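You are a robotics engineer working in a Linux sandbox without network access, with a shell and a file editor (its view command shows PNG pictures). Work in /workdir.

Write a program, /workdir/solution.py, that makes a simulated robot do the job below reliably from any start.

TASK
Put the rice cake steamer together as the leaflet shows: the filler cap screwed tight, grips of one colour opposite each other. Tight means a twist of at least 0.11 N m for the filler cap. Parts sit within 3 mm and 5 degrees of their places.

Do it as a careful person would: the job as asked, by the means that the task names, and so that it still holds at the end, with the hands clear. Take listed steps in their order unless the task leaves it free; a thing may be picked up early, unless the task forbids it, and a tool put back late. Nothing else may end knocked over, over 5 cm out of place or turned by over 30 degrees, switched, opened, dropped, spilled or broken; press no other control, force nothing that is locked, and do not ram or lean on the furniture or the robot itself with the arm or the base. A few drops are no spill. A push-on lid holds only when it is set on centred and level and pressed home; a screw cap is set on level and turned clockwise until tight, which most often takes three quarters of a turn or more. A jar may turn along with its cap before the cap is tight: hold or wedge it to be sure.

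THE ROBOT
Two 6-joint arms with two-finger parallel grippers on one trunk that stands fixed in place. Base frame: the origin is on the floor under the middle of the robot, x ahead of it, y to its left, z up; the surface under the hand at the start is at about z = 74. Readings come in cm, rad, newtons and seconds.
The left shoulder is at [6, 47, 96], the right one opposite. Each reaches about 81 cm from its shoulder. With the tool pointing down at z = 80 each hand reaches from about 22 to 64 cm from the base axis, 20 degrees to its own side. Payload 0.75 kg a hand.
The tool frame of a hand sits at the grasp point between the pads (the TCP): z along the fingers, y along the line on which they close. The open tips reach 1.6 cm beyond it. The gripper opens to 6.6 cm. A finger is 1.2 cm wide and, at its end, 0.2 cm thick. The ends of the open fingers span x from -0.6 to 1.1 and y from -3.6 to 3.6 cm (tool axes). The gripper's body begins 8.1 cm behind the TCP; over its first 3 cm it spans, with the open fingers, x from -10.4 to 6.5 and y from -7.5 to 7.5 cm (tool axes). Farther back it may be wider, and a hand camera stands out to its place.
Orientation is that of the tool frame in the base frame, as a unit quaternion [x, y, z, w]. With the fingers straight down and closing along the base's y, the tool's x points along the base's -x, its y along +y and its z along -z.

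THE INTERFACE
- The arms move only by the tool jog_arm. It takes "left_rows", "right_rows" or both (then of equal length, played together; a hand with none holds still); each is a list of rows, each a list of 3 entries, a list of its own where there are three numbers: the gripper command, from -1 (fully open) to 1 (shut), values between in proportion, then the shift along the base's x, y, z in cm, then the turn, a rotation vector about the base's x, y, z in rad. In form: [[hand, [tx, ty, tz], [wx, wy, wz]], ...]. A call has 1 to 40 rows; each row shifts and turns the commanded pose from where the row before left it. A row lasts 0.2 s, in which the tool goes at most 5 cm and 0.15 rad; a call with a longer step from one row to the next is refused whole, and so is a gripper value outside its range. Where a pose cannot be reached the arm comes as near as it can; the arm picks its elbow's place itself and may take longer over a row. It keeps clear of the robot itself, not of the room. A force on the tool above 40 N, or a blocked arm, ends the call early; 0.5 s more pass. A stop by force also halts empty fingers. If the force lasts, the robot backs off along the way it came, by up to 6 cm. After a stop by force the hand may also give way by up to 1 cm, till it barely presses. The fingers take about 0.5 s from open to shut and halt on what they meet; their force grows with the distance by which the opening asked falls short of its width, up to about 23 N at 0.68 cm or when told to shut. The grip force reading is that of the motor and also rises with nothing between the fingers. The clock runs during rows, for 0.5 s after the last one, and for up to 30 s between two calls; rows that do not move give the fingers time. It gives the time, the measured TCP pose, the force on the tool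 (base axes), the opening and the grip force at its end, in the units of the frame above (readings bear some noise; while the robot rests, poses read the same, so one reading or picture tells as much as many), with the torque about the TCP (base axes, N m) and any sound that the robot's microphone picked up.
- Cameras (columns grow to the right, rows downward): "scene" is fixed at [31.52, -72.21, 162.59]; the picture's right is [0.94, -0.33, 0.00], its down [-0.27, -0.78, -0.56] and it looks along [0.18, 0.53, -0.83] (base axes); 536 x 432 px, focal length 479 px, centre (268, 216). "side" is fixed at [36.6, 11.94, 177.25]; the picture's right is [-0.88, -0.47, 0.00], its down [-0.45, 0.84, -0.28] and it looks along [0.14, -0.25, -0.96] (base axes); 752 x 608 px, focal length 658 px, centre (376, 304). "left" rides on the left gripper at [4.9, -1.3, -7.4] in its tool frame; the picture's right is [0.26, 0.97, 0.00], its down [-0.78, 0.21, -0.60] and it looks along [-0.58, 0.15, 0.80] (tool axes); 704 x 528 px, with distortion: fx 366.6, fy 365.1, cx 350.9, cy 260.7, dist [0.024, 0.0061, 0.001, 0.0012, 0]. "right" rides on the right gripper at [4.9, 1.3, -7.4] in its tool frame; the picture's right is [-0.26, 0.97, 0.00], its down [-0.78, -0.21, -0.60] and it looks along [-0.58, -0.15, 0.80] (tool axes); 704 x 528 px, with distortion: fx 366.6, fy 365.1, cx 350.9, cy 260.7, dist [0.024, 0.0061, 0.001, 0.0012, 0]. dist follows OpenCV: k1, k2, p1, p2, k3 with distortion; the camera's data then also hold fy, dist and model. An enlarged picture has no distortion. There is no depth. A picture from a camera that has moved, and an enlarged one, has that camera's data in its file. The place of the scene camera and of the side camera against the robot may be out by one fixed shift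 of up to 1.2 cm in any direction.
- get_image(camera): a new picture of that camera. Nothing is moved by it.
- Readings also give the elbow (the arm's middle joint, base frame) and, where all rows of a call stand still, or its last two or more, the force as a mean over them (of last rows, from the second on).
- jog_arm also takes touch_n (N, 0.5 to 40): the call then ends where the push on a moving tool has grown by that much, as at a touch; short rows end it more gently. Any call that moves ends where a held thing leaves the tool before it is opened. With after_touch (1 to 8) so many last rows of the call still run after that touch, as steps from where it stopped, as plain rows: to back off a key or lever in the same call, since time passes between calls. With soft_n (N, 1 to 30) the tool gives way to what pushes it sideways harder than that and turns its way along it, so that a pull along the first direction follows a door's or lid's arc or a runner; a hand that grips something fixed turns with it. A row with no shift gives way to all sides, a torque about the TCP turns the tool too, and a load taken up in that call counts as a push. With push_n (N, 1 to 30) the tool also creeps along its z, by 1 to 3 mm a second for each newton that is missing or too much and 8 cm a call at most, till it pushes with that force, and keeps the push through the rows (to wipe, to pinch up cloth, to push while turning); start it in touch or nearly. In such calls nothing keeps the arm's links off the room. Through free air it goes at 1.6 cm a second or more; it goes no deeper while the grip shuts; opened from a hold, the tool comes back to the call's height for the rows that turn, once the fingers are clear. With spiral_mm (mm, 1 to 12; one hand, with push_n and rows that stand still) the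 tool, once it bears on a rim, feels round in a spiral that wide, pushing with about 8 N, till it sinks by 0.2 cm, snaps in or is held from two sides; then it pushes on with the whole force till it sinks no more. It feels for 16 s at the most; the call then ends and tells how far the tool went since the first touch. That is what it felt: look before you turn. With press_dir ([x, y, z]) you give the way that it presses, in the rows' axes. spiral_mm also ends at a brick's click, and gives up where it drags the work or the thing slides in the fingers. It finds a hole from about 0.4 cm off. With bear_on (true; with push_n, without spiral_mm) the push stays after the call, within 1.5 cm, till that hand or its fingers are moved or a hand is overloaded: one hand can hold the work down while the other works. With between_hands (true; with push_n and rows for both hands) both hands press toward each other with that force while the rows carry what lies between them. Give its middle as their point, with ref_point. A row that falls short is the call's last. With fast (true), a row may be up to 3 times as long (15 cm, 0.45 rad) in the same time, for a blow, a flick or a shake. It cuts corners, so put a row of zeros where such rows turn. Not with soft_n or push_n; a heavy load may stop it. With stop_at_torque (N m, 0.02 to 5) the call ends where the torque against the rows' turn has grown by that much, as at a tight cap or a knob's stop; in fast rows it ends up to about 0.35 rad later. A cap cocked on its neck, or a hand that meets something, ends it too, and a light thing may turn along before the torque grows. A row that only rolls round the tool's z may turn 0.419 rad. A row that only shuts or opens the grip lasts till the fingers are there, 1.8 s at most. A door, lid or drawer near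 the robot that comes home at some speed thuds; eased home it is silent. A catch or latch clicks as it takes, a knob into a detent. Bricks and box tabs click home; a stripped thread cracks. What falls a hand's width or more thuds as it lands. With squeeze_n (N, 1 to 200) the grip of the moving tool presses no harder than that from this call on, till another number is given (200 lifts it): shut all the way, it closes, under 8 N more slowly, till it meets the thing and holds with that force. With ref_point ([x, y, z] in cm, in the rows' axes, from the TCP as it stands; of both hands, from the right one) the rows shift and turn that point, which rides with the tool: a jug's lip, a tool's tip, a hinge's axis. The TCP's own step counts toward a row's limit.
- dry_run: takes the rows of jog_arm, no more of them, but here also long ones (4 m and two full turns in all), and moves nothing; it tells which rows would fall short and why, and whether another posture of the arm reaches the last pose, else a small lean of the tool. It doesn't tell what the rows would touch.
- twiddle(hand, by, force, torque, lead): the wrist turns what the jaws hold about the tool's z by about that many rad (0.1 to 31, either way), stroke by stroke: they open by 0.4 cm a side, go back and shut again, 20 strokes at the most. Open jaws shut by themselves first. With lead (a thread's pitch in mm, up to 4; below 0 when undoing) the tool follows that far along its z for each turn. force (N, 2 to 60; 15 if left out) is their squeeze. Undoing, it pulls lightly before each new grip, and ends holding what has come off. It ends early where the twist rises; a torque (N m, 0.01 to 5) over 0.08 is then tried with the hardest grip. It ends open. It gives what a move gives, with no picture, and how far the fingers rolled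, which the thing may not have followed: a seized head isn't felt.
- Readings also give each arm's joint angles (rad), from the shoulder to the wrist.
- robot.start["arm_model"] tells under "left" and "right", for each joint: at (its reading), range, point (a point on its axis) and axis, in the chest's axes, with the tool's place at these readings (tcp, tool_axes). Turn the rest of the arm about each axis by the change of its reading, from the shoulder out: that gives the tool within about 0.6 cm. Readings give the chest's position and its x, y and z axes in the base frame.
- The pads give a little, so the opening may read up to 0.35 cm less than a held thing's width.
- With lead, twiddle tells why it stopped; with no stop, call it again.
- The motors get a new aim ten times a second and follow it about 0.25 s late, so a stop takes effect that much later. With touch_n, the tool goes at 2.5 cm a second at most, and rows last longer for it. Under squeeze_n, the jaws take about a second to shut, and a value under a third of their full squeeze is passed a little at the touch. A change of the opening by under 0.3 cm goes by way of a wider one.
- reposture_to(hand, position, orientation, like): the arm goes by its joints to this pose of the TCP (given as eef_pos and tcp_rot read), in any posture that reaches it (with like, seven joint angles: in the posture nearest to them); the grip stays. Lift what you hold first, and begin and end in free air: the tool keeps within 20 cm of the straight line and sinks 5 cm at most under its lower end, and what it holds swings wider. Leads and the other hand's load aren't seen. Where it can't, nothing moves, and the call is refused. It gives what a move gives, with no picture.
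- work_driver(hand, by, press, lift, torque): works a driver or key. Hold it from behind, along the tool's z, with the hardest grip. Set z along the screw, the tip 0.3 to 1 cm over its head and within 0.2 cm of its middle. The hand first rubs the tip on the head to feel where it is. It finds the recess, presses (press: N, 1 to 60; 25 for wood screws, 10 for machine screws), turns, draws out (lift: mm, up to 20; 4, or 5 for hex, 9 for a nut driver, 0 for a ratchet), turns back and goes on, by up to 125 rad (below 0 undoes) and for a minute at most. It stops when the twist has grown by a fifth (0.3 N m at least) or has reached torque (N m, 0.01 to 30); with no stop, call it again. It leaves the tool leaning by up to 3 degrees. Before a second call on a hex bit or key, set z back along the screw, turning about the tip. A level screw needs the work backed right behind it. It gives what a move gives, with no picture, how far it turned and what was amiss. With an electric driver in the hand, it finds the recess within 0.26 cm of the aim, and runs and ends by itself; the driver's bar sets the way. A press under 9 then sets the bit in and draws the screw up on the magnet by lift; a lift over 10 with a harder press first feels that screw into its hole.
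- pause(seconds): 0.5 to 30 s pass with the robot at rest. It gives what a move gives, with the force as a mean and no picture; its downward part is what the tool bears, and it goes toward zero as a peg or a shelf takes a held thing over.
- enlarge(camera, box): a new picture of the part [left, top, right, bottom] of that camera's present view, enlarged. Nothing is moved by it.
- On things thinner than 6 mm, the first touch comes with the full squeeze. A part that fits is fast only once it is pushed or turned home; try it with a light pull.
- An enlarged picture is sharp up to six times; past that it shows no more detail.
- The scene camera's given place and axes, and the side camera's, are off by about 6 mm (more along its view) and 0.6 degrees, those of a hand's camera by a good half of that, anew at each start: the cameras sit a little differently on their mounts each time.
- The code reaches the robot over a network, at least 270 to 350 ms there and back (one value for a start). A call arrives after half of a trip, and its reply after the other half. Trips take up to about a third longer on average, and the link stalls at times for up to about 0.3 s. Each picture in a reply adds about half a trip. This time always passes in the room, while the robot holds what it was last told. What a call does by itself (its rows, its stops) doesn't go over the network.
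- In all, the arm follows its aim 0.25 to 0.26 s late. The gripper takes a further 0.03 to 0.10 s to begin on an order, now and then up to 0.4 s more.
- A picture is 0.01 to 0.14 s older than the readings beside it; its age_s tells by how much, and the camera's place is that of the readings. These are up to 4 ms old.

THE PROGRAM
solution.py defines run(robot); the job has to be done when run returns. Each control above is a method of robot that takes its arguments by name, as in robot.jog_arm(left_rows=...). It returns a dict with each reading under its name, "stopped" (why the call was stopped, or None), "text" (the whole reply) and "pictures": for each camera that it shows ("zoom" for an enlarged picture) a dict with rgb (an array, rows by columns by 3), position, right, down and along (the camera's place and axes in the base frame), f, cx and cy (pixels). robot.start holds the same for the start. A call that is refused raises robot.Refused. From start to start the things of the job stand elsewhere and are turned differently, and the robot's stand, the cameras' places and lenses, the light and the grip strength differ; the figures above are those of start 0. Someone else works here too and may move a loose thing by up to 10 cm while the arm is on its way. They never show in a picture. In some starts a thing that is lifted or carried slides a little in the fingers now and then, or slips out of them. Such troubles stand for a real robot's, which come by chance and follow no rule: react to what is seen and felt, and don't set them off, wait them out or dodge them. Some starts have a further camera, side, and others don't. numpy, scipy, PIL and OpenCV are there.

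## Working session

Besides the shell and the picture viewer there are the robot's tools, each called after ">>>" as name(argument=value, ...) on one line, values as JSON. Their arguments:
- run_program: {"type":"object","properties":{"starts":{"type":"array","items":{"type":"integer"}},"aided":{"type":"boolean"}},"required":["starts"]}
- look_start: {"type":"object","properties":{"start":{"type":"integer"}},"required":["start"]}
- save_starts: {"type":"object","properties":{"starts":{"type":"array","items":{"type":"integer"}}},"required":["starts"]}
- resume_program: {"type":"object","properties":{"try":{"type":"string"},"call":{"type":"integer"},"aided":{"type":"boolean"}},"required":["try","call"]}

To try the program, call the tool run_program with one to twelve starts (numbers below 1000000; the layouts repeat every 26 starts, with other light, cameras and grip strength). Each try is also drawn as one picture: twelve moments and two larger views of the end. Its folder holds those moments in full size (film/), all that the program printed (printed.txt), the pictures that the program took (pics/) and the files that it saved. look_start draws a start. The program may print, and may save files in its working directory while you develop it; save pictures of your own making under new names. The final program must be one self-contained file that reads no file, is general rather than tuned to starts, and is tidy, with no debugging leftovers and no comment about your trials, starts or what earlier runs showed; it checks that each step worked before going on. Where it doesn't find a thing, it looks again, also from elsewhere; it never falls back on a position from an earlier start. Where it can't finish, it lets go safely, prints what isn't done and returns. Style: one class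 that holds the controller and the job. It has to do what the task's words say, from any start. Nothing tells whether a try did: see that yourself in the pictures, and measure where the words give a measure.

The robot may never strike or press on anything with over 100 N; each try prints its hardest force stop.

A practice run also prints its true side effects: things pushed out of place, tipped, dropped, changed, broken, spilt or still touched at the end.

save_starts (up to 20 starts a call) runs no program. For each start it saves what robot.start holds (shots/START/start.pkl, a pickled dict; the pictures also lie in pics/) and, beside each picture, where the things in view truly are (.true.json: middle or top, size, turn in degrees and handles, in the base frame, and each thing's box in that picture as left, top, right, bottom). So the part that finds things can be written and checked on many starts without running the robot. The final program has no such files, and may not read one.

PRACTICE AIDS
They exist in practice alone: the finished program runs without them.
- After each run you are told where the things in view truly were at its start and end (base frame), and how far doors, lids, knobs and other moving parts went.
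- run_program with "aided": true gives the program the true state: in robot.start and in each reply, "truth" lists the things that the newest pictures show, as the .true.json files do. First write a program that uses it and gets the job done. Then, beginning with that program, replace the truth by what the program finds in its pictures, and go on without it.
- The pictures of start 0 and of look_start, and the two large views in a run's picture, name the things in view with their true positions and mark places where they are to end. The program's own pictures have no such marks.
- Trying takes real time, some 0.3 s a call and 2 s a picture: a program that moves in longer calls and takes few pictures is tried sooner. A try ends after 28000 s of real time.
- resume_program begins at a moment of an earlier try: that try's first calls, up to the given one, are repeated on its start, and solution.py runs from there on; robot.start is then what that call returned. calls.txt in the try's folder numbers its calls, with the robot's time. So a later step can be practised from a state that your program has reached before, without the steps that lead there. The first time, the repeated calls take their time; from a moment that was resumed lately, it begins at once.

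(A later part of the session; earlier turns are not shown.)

```bash
cd /workdir; cat src/b_vision.py
```

```text
# ---------------------------------------------------------------- seeing

def ramp(value, low, high):
    return np.clip((value - low) / (high - low), 0, 1)


# Each cue is a function of log(red/green), log(blue/green) and log brightness, with the
# table's colour taken as grey. It falls by 1 or more across a clear edge of its kind.
CUES = {
    'red': lambda u, v, light: ramp(u - np.maximum(v, 0), 0.3, 0.6),
    'green': lambda u, v, light: ramp(-u, 0.25, 0.5),
    'purple': lambda u, v, light: ramp(v, 0.4, 0.7),
    'yellow': lambda u, v, light: ramp(v, -0.05, -0.22) * ramp(abs(u), 0.22, 0.13),
    'brass': lambda u, v, light: ramp(v, -0.05, -0.3),
    'metal': lambda u, v, light: ramp(v - u, 0.04, 0.18) * ramp(abs(u + v), 0.35, 0.2),
    'dark': lambda u, v, light: -light / 0.55,
    'bright': lambda u, v, light: light / 0.25,
}
# The edges that show of each kind: cue (None for the thing's own colour), radius, lower and upper end.
OUTLINES = {
    'pot': [('bright', 9.8, 8.5, 8.5), ('dark', 9.27, 8.5, 8.5), ('metal', 9.8, 8.5, 8.5)],
    'guard': [('metal', 9.1, 0.42, 0.42), ('dark', 0.88, 0.42, 2.48)],
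    'lid': [('metal', 9.8, 1.33, 1.33), ('dark', 0.935, 3.07, 3.07), ('brass', 1.66, 1.33, 2.0)],
    'nozzle': [('dark', 0.615, 4.47, 4.47)],
    'neck': [('dark', 0.935, 1.74, 1.74)],
    'cap': [('red', 1.72, 0.12, 1.8)],
    'seal': [('dark', 1.88, 0.1, 1.1), ('dark', -1.01, 0.1, 1.1)],
    'tube': [('dark', 0.97, 12.0, 12.0), ('yellow', 1.38, 0.12, 12.0), ('bright', 1.36, 12.0, 12.0)],
    'grip': [(None, 1.83, 0.12, 5.5), ('dark', 1.45, 5.5, 5.5)],
}


def cue(name, colour):
    red, green, blue = np.moveaxis(np.log(colour[..., :3] + 8), -1, 0)
    return CUES[name](red - green, blue - green, (red + green + blue) / 3)


def marks_of(thing, detail=True):
    """What shows of a thing, as (cue, radius, low, high, centres) in its own frame.

    A mark is the outline of a cylinder, of a hole (radius below 0) or of a flat disc.
    With detail, a disc's last mark tells how it is turned.
    """
    marks = [(name or thing.colour, *sizes, np.zeros((1, 3))) for name, *sizes in OUTLINES[thing.kind]]
    if thing.load or (thing.seat and thing.kind in ('seal', 'grip')):
        marks = marks[:1]
    if thing.load:
        name, radius, low, high = OUTLINES['cap'][0]
        marks.append((name, radius, low + FLANGE_TOP, high + FLANGE_TOP, np.zeros((1, 3))))
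    if detail and thing.kind == 'guard':
        marks.append(('dark', DOT_RADIUS, 0, 0, np.vstack([ring(r, GUARD_PLATE, count) for r, count in GUARD_DOTS])))
    if detail and thing.kind == 'lid':
        marks.append((*OUTLINES['nozzle' if thing.load < 5 else 'seal'][0], ring(NOZZLE_CIRCLE, LID_PLATE, 4)))
    return marks


def contour(mark, eye, density):
    """Samples of a mark as seen from each eye (thing's frame): point, outward, along, shows."""
    _, radius, low, high, centres = mark
    sign, radius = np.sign(radius), abs(radius)
    count = int(np.clip(density * np.sqrt(radius), 4, 4 * density))
    out = np.tile(ring(1.0, 0, count, 0.1), (len(centres), 1))
    rim = np.repeat(centres, count, 0) + radius * out
    sight = eye[:, None] - rim
    facing = sign * (sight * out).sum(-1) > 0
    if low == high:
        parts = [(rim + high * UP, out, np.cross(UP, out), sight[..., 2] > high + 0.15 * norm(sight, axis=-1))]
    else:
        parts = []
        for z, other, way in ((high, low, 1), (low, high, -1)):
            shows = facing != (way * (sight[..., 2] - z) > 0)
            if sign < 0:
                through = rim + sight * ((other - z) / (sight[..., 2:] - z + 1e-6))
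                shows &= apart(through, centres[0]) < radius
            parts.append((rim + z * UP, (sign * out + way * UP) / 2 ** 0.5, np.cross(UP, out), shows))
        if sign > 0 and high - low > radius:
            levels = np.linspace(low, high, int(density * np.sqrt(high - low) / 4) + 2)[1:-1]
            distance = np.hypot(eye[:, :1], eye[:, 1:2])
            spread = np.arccos(np.minimum(radius / (distance + 1e-6), 1)) * np.repeat([-1, 1], len(levels))
            side = heading(np.arctan2(eye[:, 1:2], eye[:, :1]) + spread)
            parts.append((radius * side + np.tile(levels, 2)[:, None] * UP, side, UP, distance + 0 * spread > radius))
    vectors = [np.concatenate([np.broadcast_to(part[k], part[3].shape + (3,)) for part in parts], 1)
               for k in range(3)]
    return *vectors, np.concatenate([part[3] for part in parts], 1)


def project(view, points):
    x = (points - view.eye) @ view.axes
    depth = np.maximum(x[..., 2], 0.2)
    x, y = np.clip(x[..., 0] / depth, -3, 3), np.clip(x[..., 1] / depth, -3, 3)
    k1, k2, p1, p2, _ = view.dist
    r2 = x * x + y * y
    k = 1 + r2 * (k1 + k2 * np.minimum(r2, 2))
    return np.stack([x * k + 2 * p1 * x * y + p2 * (r2 + 2 * x * x),
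                     y * k + 2 * p2 * x * y + p1 * (r2 + 2 * y * y)], -1) * view.focal + view.centre


def colours(view, pixels):
    """Balanced red, green and blue at rows of pixels, and last whether the view is clear there."""
    found = cv2.remap(view.image, pixels.astype(np.float32), None, cv2.INTER_LINEAR)
    return found * np.float32([*view.arm.balance, 1])


def cover(view, points, margin):
    """Marks the outline of a convex body, given in pixels, as not clear."""
    hull = cv2.convexHull(np.clip(points, -9000, 9000).astype(np.int32))
    hidden = cv2.fillConvexPoly(np.zeros(view.image.shape[:2], np.uint8), hull, 1)
    view.image[cv2.polylines(hidden, [hull], True, 1, 2 * margin) > 0, 3] = 0


def camera_of(picture):
    axes = np.array([picture[key] for key in ('right', 'down', 'along')]).T
    return np.array(picture['position']), Rotation.from_matrix(axes).as_matrix()


def make_view(arm, picture, opening):
    """A hand camera's picture with the fingers masked, and the motor angles at which it was taken."""
    rgb = cv2.GaussianBlur(np.float32(picture['rgb']), (0, 0), 0.6)
    eye, axes = camera_of(picture)
    R = axes @ arm.ideal.mount[1].T
    view = Record(
        arm=arm, q=inverse(arm.ideal, eye - R @ arm.ideal.mount[0], R),
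        image=np.dstack([rgb, np.ones(rgb.shape[:2], np.float32)]),
        focal=np.array([picture['f'], picture.get('fy', picture['f'])]),
        centre=np.array([picture['cx'], picture['cy']]) - 0.5, dist=picture.get('dist', np.zeros(5)))
    view.eye, view.axes = arm.mount
    for side in (-1, 1):
        tip, root = (project(view, np.array([(x, side * (opening / 2 + y), FINGER_END - back)
                                             for x in (-0.55, 0.55 + 0.3 * back) for y in (0, 0.25 + 0.5 * back)]))
                     for back in (0, 5))
        cover(view, np.vstack([tip, tip + 8 * (root - tip)]), 7)
    place_camera(view)
    return view


def altered(record, **changes):
    return Record(**{**vars(record), **changes})


def place_camera(view):
    view.p, view.R = forward(view.arm, view.q)
    view.eye, view.axes = view.p + view.R @ view.arm.mount[0], view.R @ view.arm.mount[1]


def blocked(points, eye, solids):
    """Which points an upright cylinder (x, y, bore, radius, top) hides from the eye."""
    hidden = np.zeros(points.shape[:-1], bool)
    sight = eye - points
    level = (sight[..., :2] ** 2).sum(-1) + 1e-9
    for x, y, bore, radius, top in solids:
        to = np.array([x, y]) - points[..., :2]
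        middle = (to * sight[..., :2]).sum(-1) / level
        half = middle ** 2 - ((to ** 2).sum(-1) - radius ** 2) / level
        enter, leave = middle - np.sqrt(abs(half)), middle + np.sqrt(abs(half))
        share = np.where(enter > 0, enter, leave if bore > 0 else 0)
        hidden |= (half > 0) & (leave > 0) & (share < 1) & (points[..., 2] + share * sight[..., 2] < top - 0.1)
    return hidden


def match(view, marks, places, axes, reach, density=12, solids=()):
    """For each pose of a thing, how well its marks fit the picture, and how much of them is in view.

    The picture is compared at reach inside and outside each edge.
    """
    axes = np.broadcast_to(axes, places.shape + (3,))
    eye = np.einsum('hi,hij->hj', view.eye - places, axes)
    total, seen, whole = np.zeros((3, len(places)))
    for mark in marks:
        point, out, _, shows = contour(mark, eye, density)
        step = min(reach, 0.6 * abs(mark[1]), 0.25 if mark[0] == 'bright' else reach)
        inner, outer = (places[:, None] + (point + way * step * out) @ axes.swapaxes(1, 2) for way in (-1, 1))
        inside, outside = colours(view, project(view, inner)), colours(view, project(view, outer))
        clear = shows & (inside[..., 3] + outside[..., 3] > 1.99) & ~blocked(outer, view.eye, solids)
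        weight = 1 / np.sqrt(shows.sum(1) + 1.0)
        total += weight * (clear * np.clip(cue(mark[0], inside) - cue(mark[0], outside), -0.3, 1)).sum(1)
        seen += weight * clear.sum(1)
        whole += weight * shows.sum(1)
    return total / (seen + 1e-6), seen / (whole + 1e-6)


def edges(view, marks, p, axes, span, solids=()):
    """Looks across each sample of the marks for its edge, up to span units off.

    A unit is a pixel, or GRAIN on the thing if that is more. Gives the samples (thing's frame),
    their normals (units per pixel) and edge pixels, and which were found.
    """
    steps = np.arange(-span - 3, span + 3.1, 0.5)
    found = []
    for mark in marks:
        point, out, along, shows = (part[0] for part in contour(mark, ((view.eye - p) @ axes)[None], 30))
        point, out, along = point[shows], out[shows], along[shows]
        if not len(point):
            continue
        at, outward, ahead = (project(view, p + (point + 0.02 * way) @ axes.T) for way in (0, out, along))
        unit = np.clip(GRAIN * view.focal[0] / norm(p + point @ axes.T - view.eye, axis=1), 1, 4)[:, None]
        normal = (ahead - at)[:, ::-1] * [1, -1]
        normal *= unit * (np.sign(((outward - at) * normal).sum(1)) / (norm(normal, axis=1) + 1e-9))[:, None]
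        profile = colours(view, at[:, None] + steps[:, None] * normal[:, None])
        value, slope = cue(mark[0], profile), norm(profile[:, 2:, :3] - profile[:, :-2, :3], axis=-1)
        fall = np.clip(value[:, :-8] - value[:, 8:], 0, 1)[:, 1:-1]
        peak = (slope[:, 4:-4] >= slope[:, 3:-5]) & (slope[:, 4:-4] > slope[:, 5:-3])
        merit = peak * (fall > 0.3) * fall * np.sqrt(slope[:, 4:-4]) / (1 + (steps[5:-5] / span) ** 2)
        rows, best = np.arange(len(at)), merit.argmax(1) + 4
        before, top, after = (slope[rows, best + k] for k in (-1, 0, 1))
        offset = steps[best + 1] + 0.25 * np.clip((after - before) / (2 * top - before - after + 1e-6), -1, 1)
        clear = profile[:, len(steps) // 2 - 6:len(steps) // 2 + 7, 3].min(1) > 0.99
        clear &= ~blocked(p + (point + 0.1 * out) @ axes.T, view.eye, solids)
        hit = (merit.max(1) > 0) & (profile[rows, best + 4, 3] > 0.99)
        found.append([part[clear] for part in (point, normal / unit ** 2, at + offset[:, None] * normal, hit)])
    nothing = [np.zeros((0, k)) for k in (3, 2, 2)] + [np.zeros(0, bool)]
    return [np.concatenate(part) for part in zip(nothing, *found)]


def nudge(p, axes, change, frame, pivot):
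    """Poses shifted by change[..., :3] and turned by change[..., 3:] about the pivot, in the frame's axes."""
    turned = Rotation.from_rotvec(change[..., 3:] @ frame.T).as_matrix()
    return pivot + turned @ (p - pivot) + change[..., :3] @ frame.T, turned @ axes


def fit(view, marks, p, axes, spread, frame=np.eye(3), pivot=None, solids=(), spans=(6, 3, 2)):
    """Draws a pose onto the edges in the picture. spread: how far each shift and turn may go.

    The result has the pose, the share of the edges in view that agree, and their count.
    """
    pivot, free = p if pivot is None else pivot, np.flatnonzero(spread)
    scale, x = np.eye(6)[free] * spread, np.zeros(len(free))
    for span in spans:
        point, normal, pixel, hit = edges(view, marks, *nudge(p, axes, x @ scale, frame, pivot), span, solids)

        def misses(x):
            place, turned = nudge(p, axes, x @ scale, frame, pivot)
            return ((project(view, place + point @ turned.T) - pixel) * normal).sum(1)[hit]

        if hit.sum() < 8:
            return Record(p=p, axes=axes, share=0.0, count=0)
        for _ in range(4):
            miss = misses(x)
            slope = np.array([misses(x + 1e-3 * unit) - miss for unit in np.eye(len(x))]) / 1e-3
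            weight = 1 / (1 + (miss / (0.25 * span)) ** 2)
            x = x - np.linalg.solve((slope * weight) @ slope.T + np.eye(len(x)), slope @ (weight * miss) + x)
    good = (abs(misses(x)) < 1.2).sum()
    place, turned = nudge(p, axes, x @ scale, frame, pivot)
    return Record(p=place, axes=turned, share=good / len(hit), count=good)


def scan(view, marks, p, axes, reach, widths, frame=np.eye(3), pivot=None, solids=()):
    """The best pose on a grid of changes. widths: {index of a shift or turn: (half-width, step)}."""
    grid = np.meshgrid(*(step * np.arange(-round(half / step), round(half / step) + 1)
                         for half, step in widths.values()))
    change = np.zeros((grid[0].size, 6))
    change[:, list(widths)] = np.stack([values.ravel() for values in grid], 1)
    places, turned = nudge(p, axes, change, frame, p if pivot is None else pivot)
    score, seen = match(view, marks, places, turned, reach, 10, solids)
    best = (score * ramp(seen, 0.0, 0.3) * (2 + seen)).argmax()
    return Record(p=places[best], axes=turned[best], score=score[best], seen=seen[best])


def settle(view, thing, pose, solids, rise, lean):
    """Makes a thing's rough pose exact; for a disc, also how it is turned."""
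    spread = [0.5, 0.5, rise, lean, lean, 0.15 * lying(thing)]
    turns = {'guard': (np.pi / 8, 0.015), 'lid': (np.pi / 4, 0.04)}
    if thing.kind in turns:
        pose = fit(view, marks_of(thing, False), pose.p, pose.axes, [0.5, 0.5, 0, 0, 0, 0], solids=solids)
        pose = scan(view, marks_of(thing)[-1:], pose.p, pose.axes, 0.25,
                    {0: (0.24, 0.12), 1: (0.24, 0.12), 5: turns[thing.kind]}, pose.axes, solids=solids)
        spread[5], solids = 0.1, [*solids, *nozzles_of(altered(thing, p=pose.p, axes=pose.axes))]
    spans = (3, 2) if thing.kind == 'guard' and not lean else (6, 3, 2)
    return fit(view, marks_of(thing), pose.p, pose.axes, spread, solids=solids, spans=spans)


def measure(view, thing, within, solids=(), rise=0.0, lean=0.0):
    """The pose of a thing that stands within some distance of where it is thought to be."""
    widths = dict.fromkeys((0, 1), (within, max(0.15, within / 12)))
    found = scan(view, marks_of(thing, False), thing.p, thing.axes, 0.25, widths, solids=solids)
    pose = settle(view, thing, found, solids, rise, lean)
    if pose.share < 0.7:  # a shadow or a glare may have led the scan astray
        pose = max(pose, settle(view, thing, thing, solids, rise, lean), key=lambda pose: pose.count)
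    return altered(pose, score=found.score, seen=found.seen)


def freedom(thing):
    """How unsure a thing's height and lean are: not at all in its seat or flat on the table or the rack."""
    level = thing.p[2] < TABLE + 0.3 + RACK_BOARD * (thing.kind == 'tube') and lean_of(thing) < 0.02
    if thing.seat or level or lying(thing):
        return 0.0, 0.0
    return (0.4, 0.05) if SHAPES[thing.kind].radius > 5 or fallen(thing) else (0.2, 0.0)


def measure_held(view, thing, hold):
    """The pose of a part between the fingers, where it can slide and pivot about the line of the pads."""
    p, axes = view.p + view.R @ hold.foot, view.R @ hold.axes
    about = dict(frame=view.R, pivot=view.p + SHAPES[thing.kind].pad * view.R[:, 2],
                 solids=nozzles_of(altered(thing, p=p, axes=axes)))
    pivots = 0.002 if thing.kind == 'cap' else 0.03
    marks, spread = marks_of(thing), [0.2, 0.08, 0.15, 0.003, pivots, 0.02]
    if thing.kind in ('cap', 'tube', 'grip'):
        view = altered(view, image=np.dstack([view.image[..., :3], np.ones_like(view.image[..., 3])]))
    found = scan(view, marks, p, axes, 0.15, {0: (0.8, 0.16), 2: (0.8, 0.2), 4: (5 * pivots, 0.04)}, **about)
    kept, slid = (fit(view, marks, *start, spread, spans=(9, 5, 3), **about)
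                  for start in ((p, axes), (found.p, found.axes)))
    return slid if slid.count > 1.1 * kept.count + 2 else kept


def measure_seated(view, thing, entry, solids):
    """The pose of a part that should be in its seat, but may be stuck up to entry higher or askew.

    The result tells whether it sits. A grip slides freely, and its seam may pass for its lower edge.
    """
    if SHAPES[thing.kind].radius > 5:
        pose, most_lean = measure(view, thing, 1.0, solids, rise=0.6, lean=0.1), 0.035
    else:
        marks, lean = marks_of(thing), 0.03 * (thing.kind == 'tube')
        found = scan(view, marks, thing.p + entry / 2 * UP, np.eye(3), 0.2, {2: (entry / 2 + 0.3, 0.1)}, solids=solids)
        pose, most_lean = fit(view, marks, found.p, found.axes, [0.04, 0.04, 0.3, lean, lean, 0], solids=solids), 0.08
    low = abs(pose.p[2] - thing.p[2]) < 0.35 + GRIP_SEAM * (thing.kind == 'grip')
    return altered(pose, sits=low and apart(pose.p, thing.p) < 0.7 and pose.axes[2, 2] > np.cos(most_lean))


def level_grid(low, high, step, z):
    x, y = np.meshgrid(np.arange(low[0], high[0], step), np.arange(low[1], high[1], step))
    return np.c_[x.ravel(), y.ravel(), np.full(x.size, z)]


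def starting_places(kind):
    return level_grid(*FIELD, 0.35, TABLE + RACK_BOARD * (kind == 'tube'))


def resting_places(thing, solids, low, high):
    """A grid of the places where a thing could rest. A disc may lie at any height.

    A small part lies on the table or on a broad solid, also about a thin one.
    """
    radius = SHAPES[thing.kind].radius
    if radius > 5:
        heights = [thing.p[2]] if thing.seat or thing.kind == 'pot' else TABLE + np.arange(0, 9, 2.8)
        return np.vstack([level_grid(low, high, 1.2, z) for z in heights])
    places = level_grid(low, high, 0.6, TABLE)
    for solid in sorted(solids, key=lambda solid: solid[4]):
        distance, (bore, outer, top) = apart(places, solid), solid[2:]
        if bore < 0 and radius < outer - 1:
            places[distance < outer - radius + 0.6, 2] = top
        inner = 0.5 if outer < radius - 0.3 else bore + 0.6 - radius
        places = places[(places[:, 2] > top - 0.3) | (distance < inner) | (distance > outer + radius - 0.6)]
    return places


def attitudes(thing):
    """The ways in which a thing may stand, then those in which it may lean or lie."""
    shape = SHAPES[thing.kind]
    if thing.seat or thing.kind == 'pot':
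        return [[thing.axes]]
    leans = (np.pi / 2,) if shape.height > shape.radius else (0.17, 0.35, 0.52, 0.7)
    return [[np.eye(3)], [rot(axis) for lean in leans for axis in ring(lean, 0, int(6 + 18 * np.sin(lean)))]]


def detect(view, thing, places, least=0.5):
    """Where among the places (a fine level grid) something like the thing stands upright, best first."""
    marks = marks_of(thing, detail=False)
    name, radius, _, top, centres = marks[0]
    kept = []
    for first in range(0, len(places), 20000):
        part = places[first:first + 20000]
        score, seen = match(view, [(name, radius, top, top, centres)], part, np.eye(3), 0.35, 3)
        kept.append(part[(score > 0.3) & (seen > 0.45)])
    places = np.vstack(kept)[:30000]
    if not len(places):
        return []
    score, seen = match(view, marks, places, np.eye(3), 0.3)
    score, found = score * ramp(seen, 0.2, 0.6), []
    while score.max() > least and len(found) < 8:
        found.append(Record(p=places[score.argmax()], score=score.max(), seen=seen[score.argmax()]))
        score[apart(places, found[-1].p) < 1.5 * SHAPES[thing.kind].radius] = 0
    return found


def agreement(views, thing, places, axes, solids, reach=0.3):
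    """How well all views together show a thing at each of the places, past the solids."""
    total, weights = np.zeros((2, len(places)))
    for view in views:
        score, seen = match(view, marks_of(thing, False), places, axes, reach, solids=solids)
        weight = ramp(seen, 0.3, 0.9) * np.minimum(30 / norm(places - view.eye, axis=1), 1) ** 2
        total, weights = total + score * weight, weights + weight
    return total / (weights + 0.15)


def find(views, thing, places, count, solids):
    """The places, at most so many, where the views show such a thing standing."""
    places = np.array([f.p for view in views for f in detect(view, thing, places[apart(places, view.eye) < 62], 0.4)])
    if not len(places):
        return []
    score, found = agreement(views, thing, places, np.eye(3), solids), []
    while score.max() > 0.38 and len(found) < count:
        found.append(places[score.argmax()])
        score[apart(places, found[-1]) < 1.7 * SHAPES[thing.kind].radius] = 0
    return found


def guesses(views, thing, places, ways, solids):
    """Rough poses, turned in one of the ways, in which the views seem to show a thing over one of the places."""
    shape, marks, found = SHAPES[thing.kind], marks_of(thing, False), {}
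    reach = 1.0 if shape.radius > 5 else 0.55
    for view in views:
        near = places[(colours(view, project(view, places[:, None]))[:, 0, 3] > 0.5) & (apart(places, view.eye) < 55)]
        for way, axes in enumerate(ways if len(near) else ()):
            feet = near + shape.radius * norm(axes[:2, 2]) * UP - shape.height / 2 * axes[:, 2] * [1, 1, 0]
            score, seen = match(view, marks, feet, axes, reach, 5)
            score *= ramp(seen, 0.2, 0.7) * (feet[:, 2] < TABLE + 11)
            for _ in range(3):
                foot = feet[score.argmax()]
                found[(way, *foot)] = altered(thing, p=foot, axes=axes)
                score[apart(feet, foot) < 2] = 0
    found, kept = list(found.values()), []
    if found:
        feet, axes = np.array([f.p for f in found]), np.array([f.axes for f in found])
        for k in np.argsort(-agreement(views, thing, feet, axes, solids, reach)):
            if len(kept) < 12 and sum(apart(feet[k], other.p) < 3 for other in kept) < 3:
                kept.append(found[k])
    return kept


def recognise(views, thing, places, solids):
    """The pose, upright or not, in which the views show a thing over one of the places; None if they do not."""
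    best, most = None, 0.1 if thing.seat else 0.22
    for ways in attitudes(thing):
        for guess in guesses(views, thing, places, ways, solids) if most < 0.55 else ():
            view = max(views, key=lambda view: agreement([view], guess, guess.p[None], guess.axes, solids, 0.6))
            rise, lean = freedom(guess)
            rough = fit(view, marks_of(guess, False), guess.p, guess.axes,
                        [0.8, 0.8, 2 * rise, 2 * lean, 2 * lean, 0.2 * lying(guess)], solids=solids, spans=(14, 8, 4))
            pose = measure(view, altered(guess, p=rough.p, axes=rough.axes), 0.3, solids, rise, lean)
            merit = pose.share * agreement(views, guess, pose.p[None], pose.axes, solids)[0] - 0.06 * bool(rise)
            if pose.share > 0.45 and pose.seen > 0.35 and merit > most:
                best, most = pose, merit
    return best


def white_balance(views):
    """The gains that make the table grey."""
    places = level_grid((42, -45), (72, 45), 1.0, TABLE)[None]
    found = np.vstack([cv2.remap(view.image, np.float32(project(view, places)), None, cv2.INTER_LINEAR)[0]
                       for view in views])
    found = np.log(found[found[:, 3] > 0.99, :3] + 1)
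    return np.exp(np.median(found.mean(1, keepdims=True) - found, 0))


def table_edge(views, start, outward, along):
    """How far the table's colour goes on from a line (start + along) in the direction outward."""
    steps = np.arange(0, 60, 0.5)
    places = start + steps[:, None, None] * outward + along
    found = np.hstack([colours(view, project(view, places)) * (apart(places, view.eye) < 55)[..., None]
                       for view in views])
    logs = np.log(found[..., :3] + 8)
    grey = norm(logs - logs.mean(-1, keepdims=True), axis=-1) < 0.07
    clear = found[..., 3] > 0.99
    ended = (grey & clear).sum(1) <= 0.35 * clear.sum(1)
    return steps[np.argmax(np.r_[ended[:-2] & ended[1:-1], True])]


def sightings_of(view, thing, p, axes=np.eye(3)):
    """Rays, in the camera's axes, to the landmarks of a thing that the view shows at p."""
    if thing.kind == 'guard':
        points, error = ring(GUARD_DOTS[-1][0], GUARD_PLATE, 8), 0.0012
    elif thing.kind == 'lid':
        points, error = ring(NOZZLE_CIRCLE, SHAPES['lid'].height, 4), 0.002
    else:
        points, error = [SHAPES[thing.kind].height * (0.5 if thing.kind in ('cap', 'seal') else 1) * UP], 0.003
    foot = TABLE + RACK_BOARD * (thing.kind == 'tube')
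    return [Record(view=view, label=f'{thing.kind} {thing.colour}', height=foot + point[2], error=error,
                   ray=(p + axes @ point - view.eye) @ view.axes) for point in points]


def calibrate(arms, views, sightings, tolerances):
    """Finds the arms' errors with which all views agree on where the landmarks are.

    Sightings are paired with their nearest likes, under ever tighter tolerances; the tool
    is taken to be within some millimetres of where it reads. Gives the typical miss.
    """
    rays, heights, errors = (np.array([getattr(s, key) for s in sightings]) for key in ('ray', 'height', 'error'))
    source = np.array([[view is s.view for view in views].index(True) for s in sightings])
    labels, errors = np.array([s.label for s in sightings]), errors * norm(rays, axis=1)
    read = np.array([forward(view.arm.ideal, view.q)[0] for view in views])

    def landmarks(x):
        for arm, part in zip(arms, x.reshape(len(arms), -1)):
            set_errors(arm, part * ERROR_SPREAD)
        for view in views:
            place_camera(view)
        eyes = np.array([view.eye for view in views])[source]
        ways = np.einsum('nij,nj->ni', np.array([view.axes for view in views])[source], rays)
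        return eyes + ways * ((heights - eyes[:, 2]) / ways[:, 2])[:, None]

    def misses(x):
        places = landmarks(x)
        return np.r_[((places[a] - places[b])[:, :2] / spread).ravel(), np.ravel([view.p for view in views] - read)]

    x = np.concatenate([arm.errors / ERROR_SPREAD for arm in arms])
    for tolerance in tolerances:
        places = landmarks(x)
        distance = apart(places[:, None], places[None]) + 1e3 * (labels[:, None] != labels[None])
        nearest = np.zeros(distance.shape, bool)
        for index in np.unique(source):
            members = np.flatnonzero(source == index)
            nearest[np.arange(len(places)), members[distance[:, members].argmin(1)]] = True
        paired = nearest & nearest.T & (distance < 3 * tolerance + 0.3)
        a, b = np.nonzero(np.triu(paired, 1))
        spread = np.sqrt(errors[a] ** 2 + errors[b] ** 2 + (tolerance / 2) ** 2)[:, None]
        for _ in range(3):
            miss = misses(x)
            slope = np.array([misses(x + 1e-3 * unit) - miss for unit in np.eye(len(x))]) / 1e-3
            trust = 4 / paired.sum(1)[a] / (1 + (miss[:2 * len(a)].reshape(-1, 2) ** 2).sum(1) / 2)
            weight = np.r_[np.repeat(trust, 2), np.full(read.size, 30 / len(views))]
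            x = x - np.linalg.solve((slope * weight) @ slope.T + np.eye(len(x)), slope @ (weight * miss) + x)
    places = landmarks(x)
    return np.median(apart(places[a], places[b])) if len(a) else np.inf
```

```bash
cd /workdir; sed -n 1,480p src/c_ctrl.py
```

```text
class Steamer:
    """The controller and the job. The right hand assembles; the left one hands things over.

    A step that does not work raises RuntimeError; the job then goes on from what is seen.
    """

    def __init__(self, robot):
        self.robot = robot
        self.state = robot.start
        self.things, self.seats, self.routes, self.sweeps = [], [], None, 0
        self.fixtures = [(0.0, 0.0, -9, 1.0, 0.0)]
        self.left, self.right = self.arms = [self.set_up_arm(name) for name in ('left', 'right')]

    def set_up_arm(self, name):
        ideal = make_arm(self.state['arm_model'][name], np.array(self.state['chest position']))
        p, R = self.reading(name)
        eye, axes = camera_of(self.state['pictures'][name])
        ideal.mount = R.T @ (eye - p), R.T @ axes
        arm = altered(ideal, name=name, ideal=ideal, q=inverse(ideal, p, R), lag=np.zeros(6), grip=-1.0,
                      hold=None, parked=False, balance=np.ones(3))
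        set_errors(arm, 0 * ERROR_SPREAD)
        self.infer_aim(arm)
        return arm

    # ------------------------------------------------------------ moving

    def reading(self, name):
        return np.array(self.state[name + '_eef_pos']), Rotation.from_quat(self.state[name + '_tcp_rot']).as_matrix()

    def pose(self, arm):
        """Where the tool really is."""
        return forward(arm, arm.q)

    def held_foot(self, arm):
        p, R = self.pose(arm)
        return p + R @ arm.hold.foot

    def borne(self, arm):
        """The upward force on the tool."""
        return self.state[arm.name + '_contact_force'][2]

    def opening(self, arm):
        return self.state[arm.name + '_opening']

    def infer_aim(self, arm):
        """The commanded pose that goes with the readings and the friction taken up."""
        sag, band = droop(arm.ideal, arm.q)
        arm.aim = forward(arm.ideal, arm.q - sag + arm.lag * band)

    def jog(self, arm, steps, **options):
        """Plays (shift, twist) steps. Only a stop that the options ask for is no setback."""
        rows = [[arm.grip, list(map(float, shift)), list(map(float, twist))] for shift, twist in steps]
        arm.parked = False
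        for first in range(0, len(rows), 40):
            self.state = self.robot.jog_arm(**{arm.name + '_rows': rows[first:first + 40]}, **options)
            arm.q = inverse(arm.ideal, *self.reading(arm.name))
            if self.state['stopped'] or options:
                arm.lag = np.zeros(6)
                self.infer_aim(arm)
            if arm.hold and self.opening(arm) < SHAPES[arm.hold.thing.kind].width - 1.2:
                self.lose_hold(arm)
            if self.state['stopped'] and not options:
                raise RuntimeError(f"the {arm.name} arm was stopped: {self.state['stopped']}")

    def follow(self, arm, path, touching=False):
        """Runs through the poses, one to a row, taking up each joint's friction ahead of time."""
        steps, aim, joints, lag, turned = [], arm.aim, arm.q, arm.lag, arm.q
        for p, R in path:
            wanted = inverse(arm, p, R)
            moves = abs(wanted - joints) > 0.0006
            way = np.where(moves, np.sign(wanted - joints), lag)
            turned = np.where(way * lag < 0, joints, turned)
            lag, joints = way, np.where(moves, wanted, joints)
            sag, band = droop(arm.ideal, joints)
            command = joints - sag + lag * band
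            p, R = forward(arm.ideal, command)
            shift, twist = p - aim[0], rotvec(R @ aim[1].T)
            parts = int(max(norm(shift) / 4.9, norm(twist) / 0.147)) + 1
            steps += [(shift / parts, twist / parts)] * parts
            aim = p, R
        self.jog(arm, steps + [STILL])
        if touching:
            arm.aim, arm.lag = aim, lag
        else:
            travelled = (arm.q - turned) * lag > 0.004
            arm.lag = np.where(travelled, np.sign(lag), np.clip((command + sag - arm.q) / band, -1, 1))
            self.infer_aim(arm)

    def line(self, arm, start, end, step):
        """Poses along a straight line, turning with the arm's bearing, slower at both ends."""
        (p0, R0), (p1, R1) = start, end
        swings = [bearing(turn(2, -bearing(p - arm.shoulder) - np.pi / 2) @ R[:, 1]) for p, R in (start, end)]
        lean0, lean1 = (turn(2, -bearing(p - arm.shoulder) - swing) @ R for (p, R), swing in zip((start, end), swings))
        twist = rotvec(lean1 @ lean0.T)
        angle = abs(swings[1] - swings[0]) + norm(twist)
        count = int(max(norm(p1 - p0) / step, angle / 0.11, norm(rotvec(R1 @ R0.T)) / 0.11)) + 1
        weights = np.r_[0.5, np.ones(count - 1), 0.5] if count > 2 else np.ones(count)
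        poses = []
        for share in np.cumsum(weights) / weights.sum():
            p = p0 + share * (p1 - p0)
            R = turn(2, bearing(p - arm.shoulder) + np.interp(share, (0, 1), swings)) @ rot(share * twist) @ lean0
            poses.append((within_reach(arm, p, R), R))
        return poses

    def glide(self, arm, p, R, step=1.0, touching=False):
        self.follow(arm, self.line(arm, self.pose(arm), (p, R), step), touching)

    def rise(self, arm, by, step=1.0):
        p, R = self.pose(arm)
        self.glide(arm, p + by * UP, R, step)

    def steer(self, arm, offset, goal, step=0.3, within=np.inf):
        """Lowers a point that rides with the tool onto goal, in steps corrected from the readings.

        Shoulder and elbow have much play, so they never turn back; the wrist makes up for them.
        False if something holds the tool up short of it.
        """
        def miss():
            p, R = self.pose(arm)
            return np.r_[goal - p - R @ offset, rotvec(axes @ R.T)]

        axes, band, slope = self.pose(arm)[1], droop(arm.ideal, arm.q)[1], jacobian(arm, arm.q, offset)
        sinks = np.linalg.solve(slope, np.r_[-UP, 0 * UP]) * HEAVY_JOINTS
        bounds = np.where(sinks > 0, 0, -np.inf), np.where(sinks < 0, 0, np.inf)
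        weights, owed, spare = np.array([1, 1, 1, 3, 3, 1.0]), 0.0, 3
        for _ in range(40):
            wanted, before = miss(), arm.q
            if wanted[2] > -0.08 and (not spare or norm(wanted[:2]) < within):
                return True
            spare -= wanted[2] > -0.08
            wanted[:3] = np.clip(wanted[:3], [-0.4, -0.4, -step], [0.4, 0.4, 0.0])
            change = optimize.lsq_linear(weights[:, None] * slope, weights * wanted, bounds, method='bvls').x
            light = ~HEAVY_JOINTS & (abs(change) * norm(weights[:, None] * slope, axis=0) > 0.02)
            change = change * (light | HEAVY_JOINTS) + 0.8 * light * (np.sign(change) - arm.lag) * band
            p, R = forward(arm.ideal, inverse(arm.ideal, *arm.aim) + change)
            self.jog(arm, [((p - arm.aim[0]) / 2, rotvec(R @ arm.aim[1].T) / 2)] * 2 + [STILL])
            moved = arm.q - before
            arm.lag = np.where((moved * change > 0) & (abs(moved) > 0.001), np.sign(change),
                               np.clip(arm.lag + (change - moved) / band, -1, 1))
            arm.aim, owed = (p, R), max(owed + slope[2] @ moved - wanted[2], 0.0)
            if self.borne(arm) > np.interp(owed, (0.1, 0.4), (14.0, 6.5)):
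                break
        return miss()[2] > -0.35

    def wiggle(self, arm, goal):
        """Lowers the held part toward goal while the wrist circles, so that it slips off a rim that it meets."""
        band, slope = droop(arm.ideal, arm.q)[1], jacobian(arm, arm.q, arm.hold.foot)
        way, wrist = goal - self.held_foot(arm), slice(3, 5)
        start, sink = inverse(arm.ideal, *arm.aim), np.linalg.solve(slope, np.r_[way, 0 * UP])
        start[wrist] -= (arm.lag * band)[wrist]
        circle = ring(1.0, 0, 6)[:, :2] * (WIGGLE / norm(slope[:2, wrist], axis=0) + band[wrist])
        circles = max(round(-way[2] / SINK_PER_CIRCLE), 2)
        joints = np.linspace(start, start + sink, 6 * circles + 1)
        joints[:-1, wrist] += np.tile(circle, (circles, 1))
        aims = [arm.aim] + [forward(arm.ideal, q) for q in joints]
        self.jog(arm, [(b[0] - a[0], rotvec(b[1] @ a[1].T)) for a, b in zip(aims, aims[1:])] + [STILL])
        arm.aim, arm.lag[wrist] = aims[-1], 0

    def travel(self, arm, p, R):
        """Goes to a pose by the lowest way that clears everything."""
        other = self.left if arm is self.right else self.right
        if not other.parked and apart(p, other.shoulder) < apart(p, arm.shoulder) + 50:
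            self.park(other)
        ends = self.pose(arm), (p, R)
        solids, outline = self.solids(), hand_outline(self.opening(arm))
        needed = [min(self.room(arm, *end, solids, outline).min(), 2.5) - 0.1 for end in ends]
        best = None
        for height, inward in sorted(((z, d) for z in np.arange(min(ends[0][0][2], p[2]), 118, 2.0) for d in (0, 10)),
                                     key=sum):
            tops = [(within_reach(arm, np.r_[at[:2], max(at[2], height)], axes), axes) for at, axes in ends]
            middle = [(at - inward * heading(bearing(at - arm.shoulder)), axes) for at, axes in tops if inward]
            corners = [ends[0], tops[0], *middle, tops[1], ends[1]]
            legs = [(a, b) for a, b in zip(corners, corners[1:]) if norm(a[0] - b[0]) > 0.01 or a[1] is not b[1]]
            spare = min(self.room(arm, at, axes, solids, outline).min()
                        - min(2.5, *(need + 0.4 * apart(at, end[0]) for need, end in zip(needed, ends)))
                        for leg in legs for at, axes in self.line(arm, *leg, 1.5))
            if best is None or spare > best[0]:
                best = spare, legs
            if spare > 0:
                break
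        self.follow(arm, [pose for leg in best[1] for pose in self.line(arm, *leg, 2.2 if arm.hold else 3.0)])

    def park(self, arm):
        azimuth = -0.15 * np.sign(arm.shoulder[1])
        arm.parked = True
        self.travel(arm, np.r_[(arm.shoulder + 28 * heading(azimuth))[:2], 104], orient(azimuth))
        arm.parked = True

    def set_fingers(self, arm, opening):
        arm.grip = float(np.clip(1 - 2 * opening / FULL_OPENING, -1, 1))
        self.jog(arm, [STILL])

    # ------------------------------------------------------------ planning

    def loose(self):
        return [thing for thing in self.things if thing.seat is None and thing.kind != 'pot']

    def solids(self, *without):
        """Everything that stands about, as upright cylinders."""
        absent = [arm.hold.thing for arm in self.arms if arm.hold] + list(without)
        present = [t for t in self.things if not t.lost and not any(t is other for other in absent)]
        return np.array([s for t in present for s in solids_of(t)] + self.fixtures)

    def room(self, arm, p, R, solids, outline, carried=True):
        """The gap between the arm, with what it holds, and each solid."""
        wrist, elbow = p - arm.hand * R[:, 2], elbow_of(arm, inverse(arm, p, R))
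        points = [outline @ R.T + p, np.linspace(wrist, elbow, 12) - 4.5 * UP]
        if arm.hold and carried:
            points.append(p + (arm.hold.foot + underside(arm.hold.thing.kind) @ arm.hold.axes.T) @ R.T)
        return gaps(np.vstack(points), solids)

    def best_azimuth(self, arm, thing, tilt, solids, lift, play):
        """The cheapest way to have the open fingers about a thing, and lift higher: (cost, azimuth)."""
        outline, axis = hand_outline(SHAPES[thing.kind].width + play), thing.axes[:, 2]
        best = np.inf, None
        for swing in np.radians(sorted(range(-108, 109, 12), key=abs)):
            azimuth = bearing(thing.p - arm.shoulder) + swing
            p, R = grasp_pose(thing.kind, thing.p, azimuth, tilt, axis)
            if abs(axis @ R[:, 1]) > 0.11 or p[2] + (outline @ R[2]).min() < TABLE:
                continue
            cost = abs(swing) * (0.3 + 2 * abs(tilt)) + max(strain(arm, p, R), strain(arm, p + lift * UP, R))
            if cost >= best[0]:
                continue
            room = np.minimum(*(self.room(arm, p + z * UP, R, solids, outline, False) for z in (0, lift)))
            cost += 1.5 * (np.clip(1.6 - room, 0, None) ** 2).sum()
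            if room.min() > 0.05 and cost < best[0]:
                best = cost, azimuth
        return best

    def plan_carry(self, arm, thing, spots, tilts, lift=4.0):
        """The best of the spots to bring a thing to, with the hand's tilt and its azimuths at both ends."""
        best = Record(cost=np.inf)
        around = np.vstack([self.solids(thing), *(nozzles_of(thing) if fallen(thing) else solids_of(thing))])
        for tilt in np.radians(tilts):
            awkward = 4 * tilt ** 2 + 1.5 * thing.tried.count((arm.name, tilt))
            if spots and spots[0].cost + awkward < best.cost:
                first, azimuth = self.best_azimuth(arm, thing, tilt, around, 4.0, PLAY_TO_TAKE)
                reach = STRETCH + arm.hand * np.sin(tilt)
                for spot in [spot for spot in spots if reach - 36 < apart(spot.foot, arm.shoulder) < reach][:40]:
                    effort = first + awkward
                    if spot.cost + effort < best.cost:
                        solids, there = self.solids(thing, *spot.blockers), make_thing(thing.kind, None, spot.foot)
                        more, final = self.best_azimuth(arm, there, tilt, solids, lift, PLAY_TO_LEAVE)
                        if spot.cost + effort + more < best.cost:
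                            best = altered(spot, cost=spot.cost + effort + more, effort=effort + more + 3,
                                           thing=thing, arm=arm, tilt=tilt, azimuth=azimuth, final=final)
        return best if best.cost < np.inf else None

    def spots_for(self, thing, stops=(), reserved=()):
        """Places on the table for a thing, off the pot's way through the stops and the reserved places, best first.

        For a disc they may have small parts on them, which then have to go first.
        """
        radius = SHAPES[thing.kind].radius
        inset = min(radius + 2, 7)
        feet = level_grid(self.table[0] + inset, self.table[1] - inset, 2.0, TABLE)
        small = [t for t in self.loose() if radius > 5 > SHAPES[t.kind].radius and t.kind != 'tube']
        blocks = np.array([apart(feet, t.p) < berth(t) for t in small]).reshape(-1, len(feet))
        solids = self.solids(thing, *small)
        gap = (apart(feet[:, None], solids[:, :2]) - solids[:, 3] - radius
               - np.clip(solids[:, 4] - TABLE - 6, 0, 12) / 4).min(1)
        for a, b in [*zip([self.pot.p, *stops], stops), *zip(reserved, reserved)]:
            gap = np.minimum(gap, off_segment(feet, a, b) - berth(thing) + 0.8)
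        if stops:
            gap[self.shaded(thing, feet, stops[-1])] = 0
        cost = np.interp(apart(feet, self.right.shoulder), *COST_OF_REACH) + 0.02 * apart(feet, thing.p)
        cost += 0.4 * np.clip(4 - gap, 0, None) + 2.5 * blocks.sum(0)
        if radius < 5 and not self.lid.seat:
            cost += 0.15 * np.clip(18 - apart(feet, MIDDLE), 0, None)
        return [Record(foot=feet[k], cost=cost[k], seat=None, blockers=[t for t, b in zip(small, blocks[:, k]) if b])
                for k in np.argsort(cost) if gap[k] > 1.5]

    def shaded(self, thing, place, pot):
        """Whether the pot would stand on a small part's place, or where the hand leans in to reach it."""
        out = apart(place, self.right.shoulder)[..., None]
        lean = np.clip(out - 55, 0, 10) * (SHAPES[thing.kind].radius < 5)
        return off_segment(pot, place, place + (self.right.shoulder - place) * lean / out) < berth(thing)

    def in_the_way(self, thing, a, b):
        """Whether a thing hinders the pot on the legs from a to b."""
        passing = np.minimum(berth(thing), apart(thing.p, a) - 0.3)
        return (off_segment(thing.p, a, b) < passing) | (apart(thing.p, b) < berth(thing))

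    def plan_hop(self, thing, limit=np.inf, reserved=()):
        """How to set a thing down within limit of the right shoulder, or else first something that is in its way.

        If it cannot get off the pot's way at once, it first comes nearer.
        """
        early, late = self.routes
        nearer = min(limit, max(apart(thing.p, self.right.shoulder) - 4, 58 * fallen(thing)))
        tilts = RIGHTING_TILTS if fallen(thing) else HOP_TILTS
        for stops, within in ((early + late * (thing is not self.guard), limit), (early, limit), ([], nearer)):
            spots = [spot for spot in self.spots_for(thing, stops, reserved)
                     if apart(spot.foot, thing.p) > 4 and apart(spot.foot, self.right.shoulder) < within]
            plan = cheapest(self.plan_carry(arm, thing, spots, tilts) for arm in self.arms)
            if plan:
                return self.plan_hop(plan.blockers[0], reserved=[plan.foot]) if plan.blockers else plan
        return None

    def plan_righting(self, thing):
        """The hop that stands a fallen thing up again; one that lies, on the end that is easier."""
        plan = self.plan_hop(thing)
        if lying(thing):
            turn_over(thing)
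            other = self.plan_hop(thing)
            if cheapest([plan, other]) is other:
                return other
            turn_over(thing)
        return plan

    def plan_install(self, thing, seat):
        """How the right hand brings a thing to its seat, letting go as low as the hand can get."""
        tilts = (0,) if thing.kind == 'cap' else INSTALL_TILTS
        for drop in (0.5, 2.0, 3.5) if thing.kind == 'grip' else (0.0,):
            spot = Record(foot=self.foot_of(seat) + drop * UP, cost=0.0, seat=seat, blockers=[])
            plan = self.plan_carry(self.right, thing, [spot], tilts, seat.entry + 1.6 - drop)
            if plan:
                return plan
        return None

    def plan_drag(self, goal):
        """The arm and the tool poses that slide the pot to goal with shut fingers.

        They pull inside its leading wall, or for a short way push outside the trailing one.
        """
        shape, start, outline = SHAPES['pot'], self.pot.p, hand_outline(0.0)
        way, solids = (goal - start) / apart(goal, start), self.solids(self.pot, *self.placed())
        walls = (shape.bore, -shape.radius) if apart(goal, start) < LONGEST_PUSH + 2 else (shape.bore,)
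        plans = []
        for arm, wall, tilt in product(self.arms, walls, np.radians(HOP_TILTS)):
            poses, cost = [], 2 + tilt ** 2 + (wall < 0)
            for middle, slack in ((start, 1.2), (goal, 0.0)):
                R = orient(bearing(middle + wall * way - arm.shoulder), tilt)
                finger = np.linspace(outline[:12], outline[36:48], 20).reshape(-1, 3) @ R.T
                lift = shape.height - HOOK_DEPTH - finger[:, 2].min()
                lead = (finger[finger[:, 2] + lift < shape.height] @ way).max()
                poses.append((middle + (wall - lead - slack) * way + lift * UP, R))
                over_rim = gaps(outline[60:] @ R.T + poses[-1][0], np.array(solids_of(altered(self.pot, p=middle))))
                cost += strain(arm, *poses[-1]) + 10 * max(0.7 - over_rim[0], 0)
            if cost < np.inf:
                room = min(self.room(arm, *pose, solids, outline).min() for pose in self.line(arm, *poses, 3.0))
                cost += 10 * max(1.0 - room, 0)
                plans.append(Record(thing=self.pot, foot=goal, seat=None, cost=cost, effort=cost, arm=arm,
                                    poses=poses, way=way))
        return cheapest(plans)

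    def routes_from(self, start, reach, things, count):
        """Some different routes, as lists of stops, that bring the pot within reach of the right shoulder."""
        radius = SHAPES['pot'].radius
        pegs = np.array([solid for solid in self.fixtures if solid[4] == PEG_TOP])
        nodes = level_grid(self.table[0] + radius - 2, self.table[1] - radius + 1, 2.0, TABLE)
        nodes = np.vstack([start, nodes[nodes[:, 1] < start[1] + 4]])
        a, b = nodes[:, None], nodes[None]
        way = (b - a) / (apart(a, b)[..., None] + 1e-6)
        pull, push = (np.min([np.maximum(*(apart(end + wall * way, arm.shoulder) for end in (a, b)))
                              for arm in self.arms], 0) for wall in (6.5, -12.0))
        out = np.where(apart(a, b) < LONGEST_PUSH, np.minimum(pull, np.maximum(push, 66)), pull)
        cost = 2 + 0.03 * apart(a, b) + np.where(out < 69.5, 0.3 * np.clip(out - 63, 0, None), np.inf)
        for peg in pegs:
            cost[off_segment(peg[:2], a[..., :2], b[..., :2]) < min(radius + 4, apart(start, peg) - 0.1)] = np.inf
        for thing in things:
            cost += self.in_the_way(thing, a, b) * (3.0 if thing.kind in ('lid', 'guard') else 2.0)
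        total, previous = dijkstra(np.where(np.isfinite(cost), cost, 0), indices=0, return_predecessors=True)
        total += np.interp(apart(nodes, self.right.shoulder) - reach, (-20, -10, -5, -2, 0, 0.1), (8, 0, 0, 1, 3, 99))
        if reach == WORK_REACH:
            total += 0.5 * np.clip(15 - apart(nodes[:, None], pegs).min(1), 0, None)
            total += 0.4 * np.clip(28 - apart(nodes, MIDDLE), 0, None)
        while count and total.min() < 99:
            route = [int(total.argmin())]
            total[apart(nodes, nodes[route[0]]) < 5], count = np.inf, count - 1
            while route[-1]:
                route.append(previous[route[-1]])
            yield list(nodes[route[-2::-1]])

    def choose_routes(self):
        """Picks the pot's way to where the guard can go in, and on to where the work is done."""
        things = [thing for thing in self.loose() if thing.kind != 'tube']
        others, least = [thing for thing in things if thing is not self.guard], np.inf
        self.routes = [], []
        if not self.lid.seat:
            for early in [[]] if self.guard.seat else self.routes_from(self.pot.p, GUARD_REACH, things, 8):
                for late in self.routes_from([self.pot.p, *early][-1], WORK_REACH, others, 3):
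                    effort = self.rehearse((early, late), least)
                    if effort < least:
                        least, self.routes = effort, (early, late)

    def rehearse(self, routes, bound):
        """The effort for the rest of the job by these routes, worked out on a copy of the map."""
        twin, effort = copy(self), 0.0
        twin.things, twin.seats, twin.pot, twin.guard, twin.lid, twin.routes = deepcopy(
            (self.things, self.seats, self.pot, self.guard, self.lid, routes))
        while twin.next_seat():
            move = twin.next_move()
            waiting = len(twin.seats) - len(twin.placed())
            if move is None or effort + 4 * waiting > min(bound, 250):
                return 250 + waiting
            effort += move.effort
            twin.book(move)
        return effort

    def next_move(self):
        """The next pull at the pot, hop of a part or step of the leaflet; None if there is no way on."""
        for plan in filter(None, (self.plan_righting(thing) for thing in self.loose() if fallen(thing))):
            return plan
        early, late = self.routes
        route = early or (late if self.guard.seat else [])
        if route:
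            for thing in sorted(self.loose(), key=lambda t: (SHAPES[t.kind].radius > 5, t.p[0])):
                if thing.kind != 'tube' and (self.in_the_way(thing, self.pot.p, route[0])
                                             or len(early + late) == 1 and self.shaded(thing, thing.p, route[0])):
                    return self.plan_hop(thing)
            return self.plan_drag(route[0])
        seat = self.next_seat()
        things = [t for t in self.loose() if t.kind == seat.kind and t.colour == seat.colour]
        things.sort(key=lambda t: (apart(t.p, self.foot_of(seat)) > 2,
                                   apart(t.p, self.pot.p if t.kind == 'tube' else self.right.shoulder)))
        moves = chain((self.plan_install(thing, seat) for thing in things if len(thing.tried) < 3),
                      (self.plan_hop(thing, max(apart(thing.p, self.right.shoulder) - 4, 58)) for thing in things),
                      (self.plan_install(thing, seat) for thing in things if thing.tried))
        return next(filter(None, moves), None)

    def book(self, move):
        """Enters a move into the map."""
        move.thing.p, move.thing.tried = move.foot, []
        if move.thing is self.pot:
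            next(filter(None, self.routes)).pop(0)
        else:
            move.thing.axes = turn(2, bearing(move.thing.axes[:, 0]) + move.final - move.azimuth)
        self.set_seat(move.thing, move.seat)

    # ------------------------------------------------------------ looking

    def look(self, arm):
        picture = self.robot.get_image(camera=arm.name)['pictures'][arm.name]
        arm.view = make_view(arm, picture, self.opening(arm))
        arm.q = arm.view.q
        return arm.view

    def viewpoint(self, arm, thing, poses):
        """Of the tool poses, the best to see a thing from, past the fingers and what they hold; early ones win ties."""
        solids, outline = self.solids(thing), hand_outline(self.opening(arm))
        around, marks = self.solids(), marks_of(thing)
        places = thing.p + np.vstack([0 * UP, ring(0.6, 0, 4)])
        best = None
        for rank, (p, R) in enumerate(poses):
            p = within_reach(arm, p, R)
            view = altered(arm.view, eye=p + R @ arm.mount[0], axes=R @ arm.mount[1])
            seen = match(view, marks, places, thing.axes, 0.3, 6, solids)[1].mean()
            merit = min(seen, 0.9) - 0.004 * rank - max(1.2 - self.room(arm, p, R, around, outline).min(), 0)
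            if best is None or merit > best[0]:
                best = merit, p, R
        return best[1:]

    def locate(self, view, thing, within):
        """Measures a thing that stands near its known place; false if it is not there."""
        pose = measure(view, thing, within, self.solids(thing), *freedom(thing))
        if pose.share < (0.45 if pose.score > 0.35 else 0.7) or pose.seen < 0.2:
            return False
        thing.p, thing.axes = pose.p, pose.axes
        self.restack()
        return True

    def confirm(self, arm, thing, within):
        """Looks at a thing from where the hand is; a thing that is not there has to be searched for."""
        if not self.locate(self.look(arm), thing, within):
            thing.lost = True
            raise RuntimeError(f'the {thing.kind} is not where it was')

    def overlook(self, arm, place, views):
        """Pictures of a place from poses given as (how far short of it, height, swing, tilt)."""
        arm.grip, azimuth = -1.0, bearing(place - arm.shoulder)
        for back, height, swing, tilt in views:
            R = orient(azimuth + swing, tilt)
            p = np.r_[(place - back * heading(azimuth))[:2], height]
            self.travel(arm, within_reach(arm, p + 1.5 * heading(azimuth), R) - 1.5 * heading(azimuth), R)
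            yield self.look(arm)

    def sweep(self):
```

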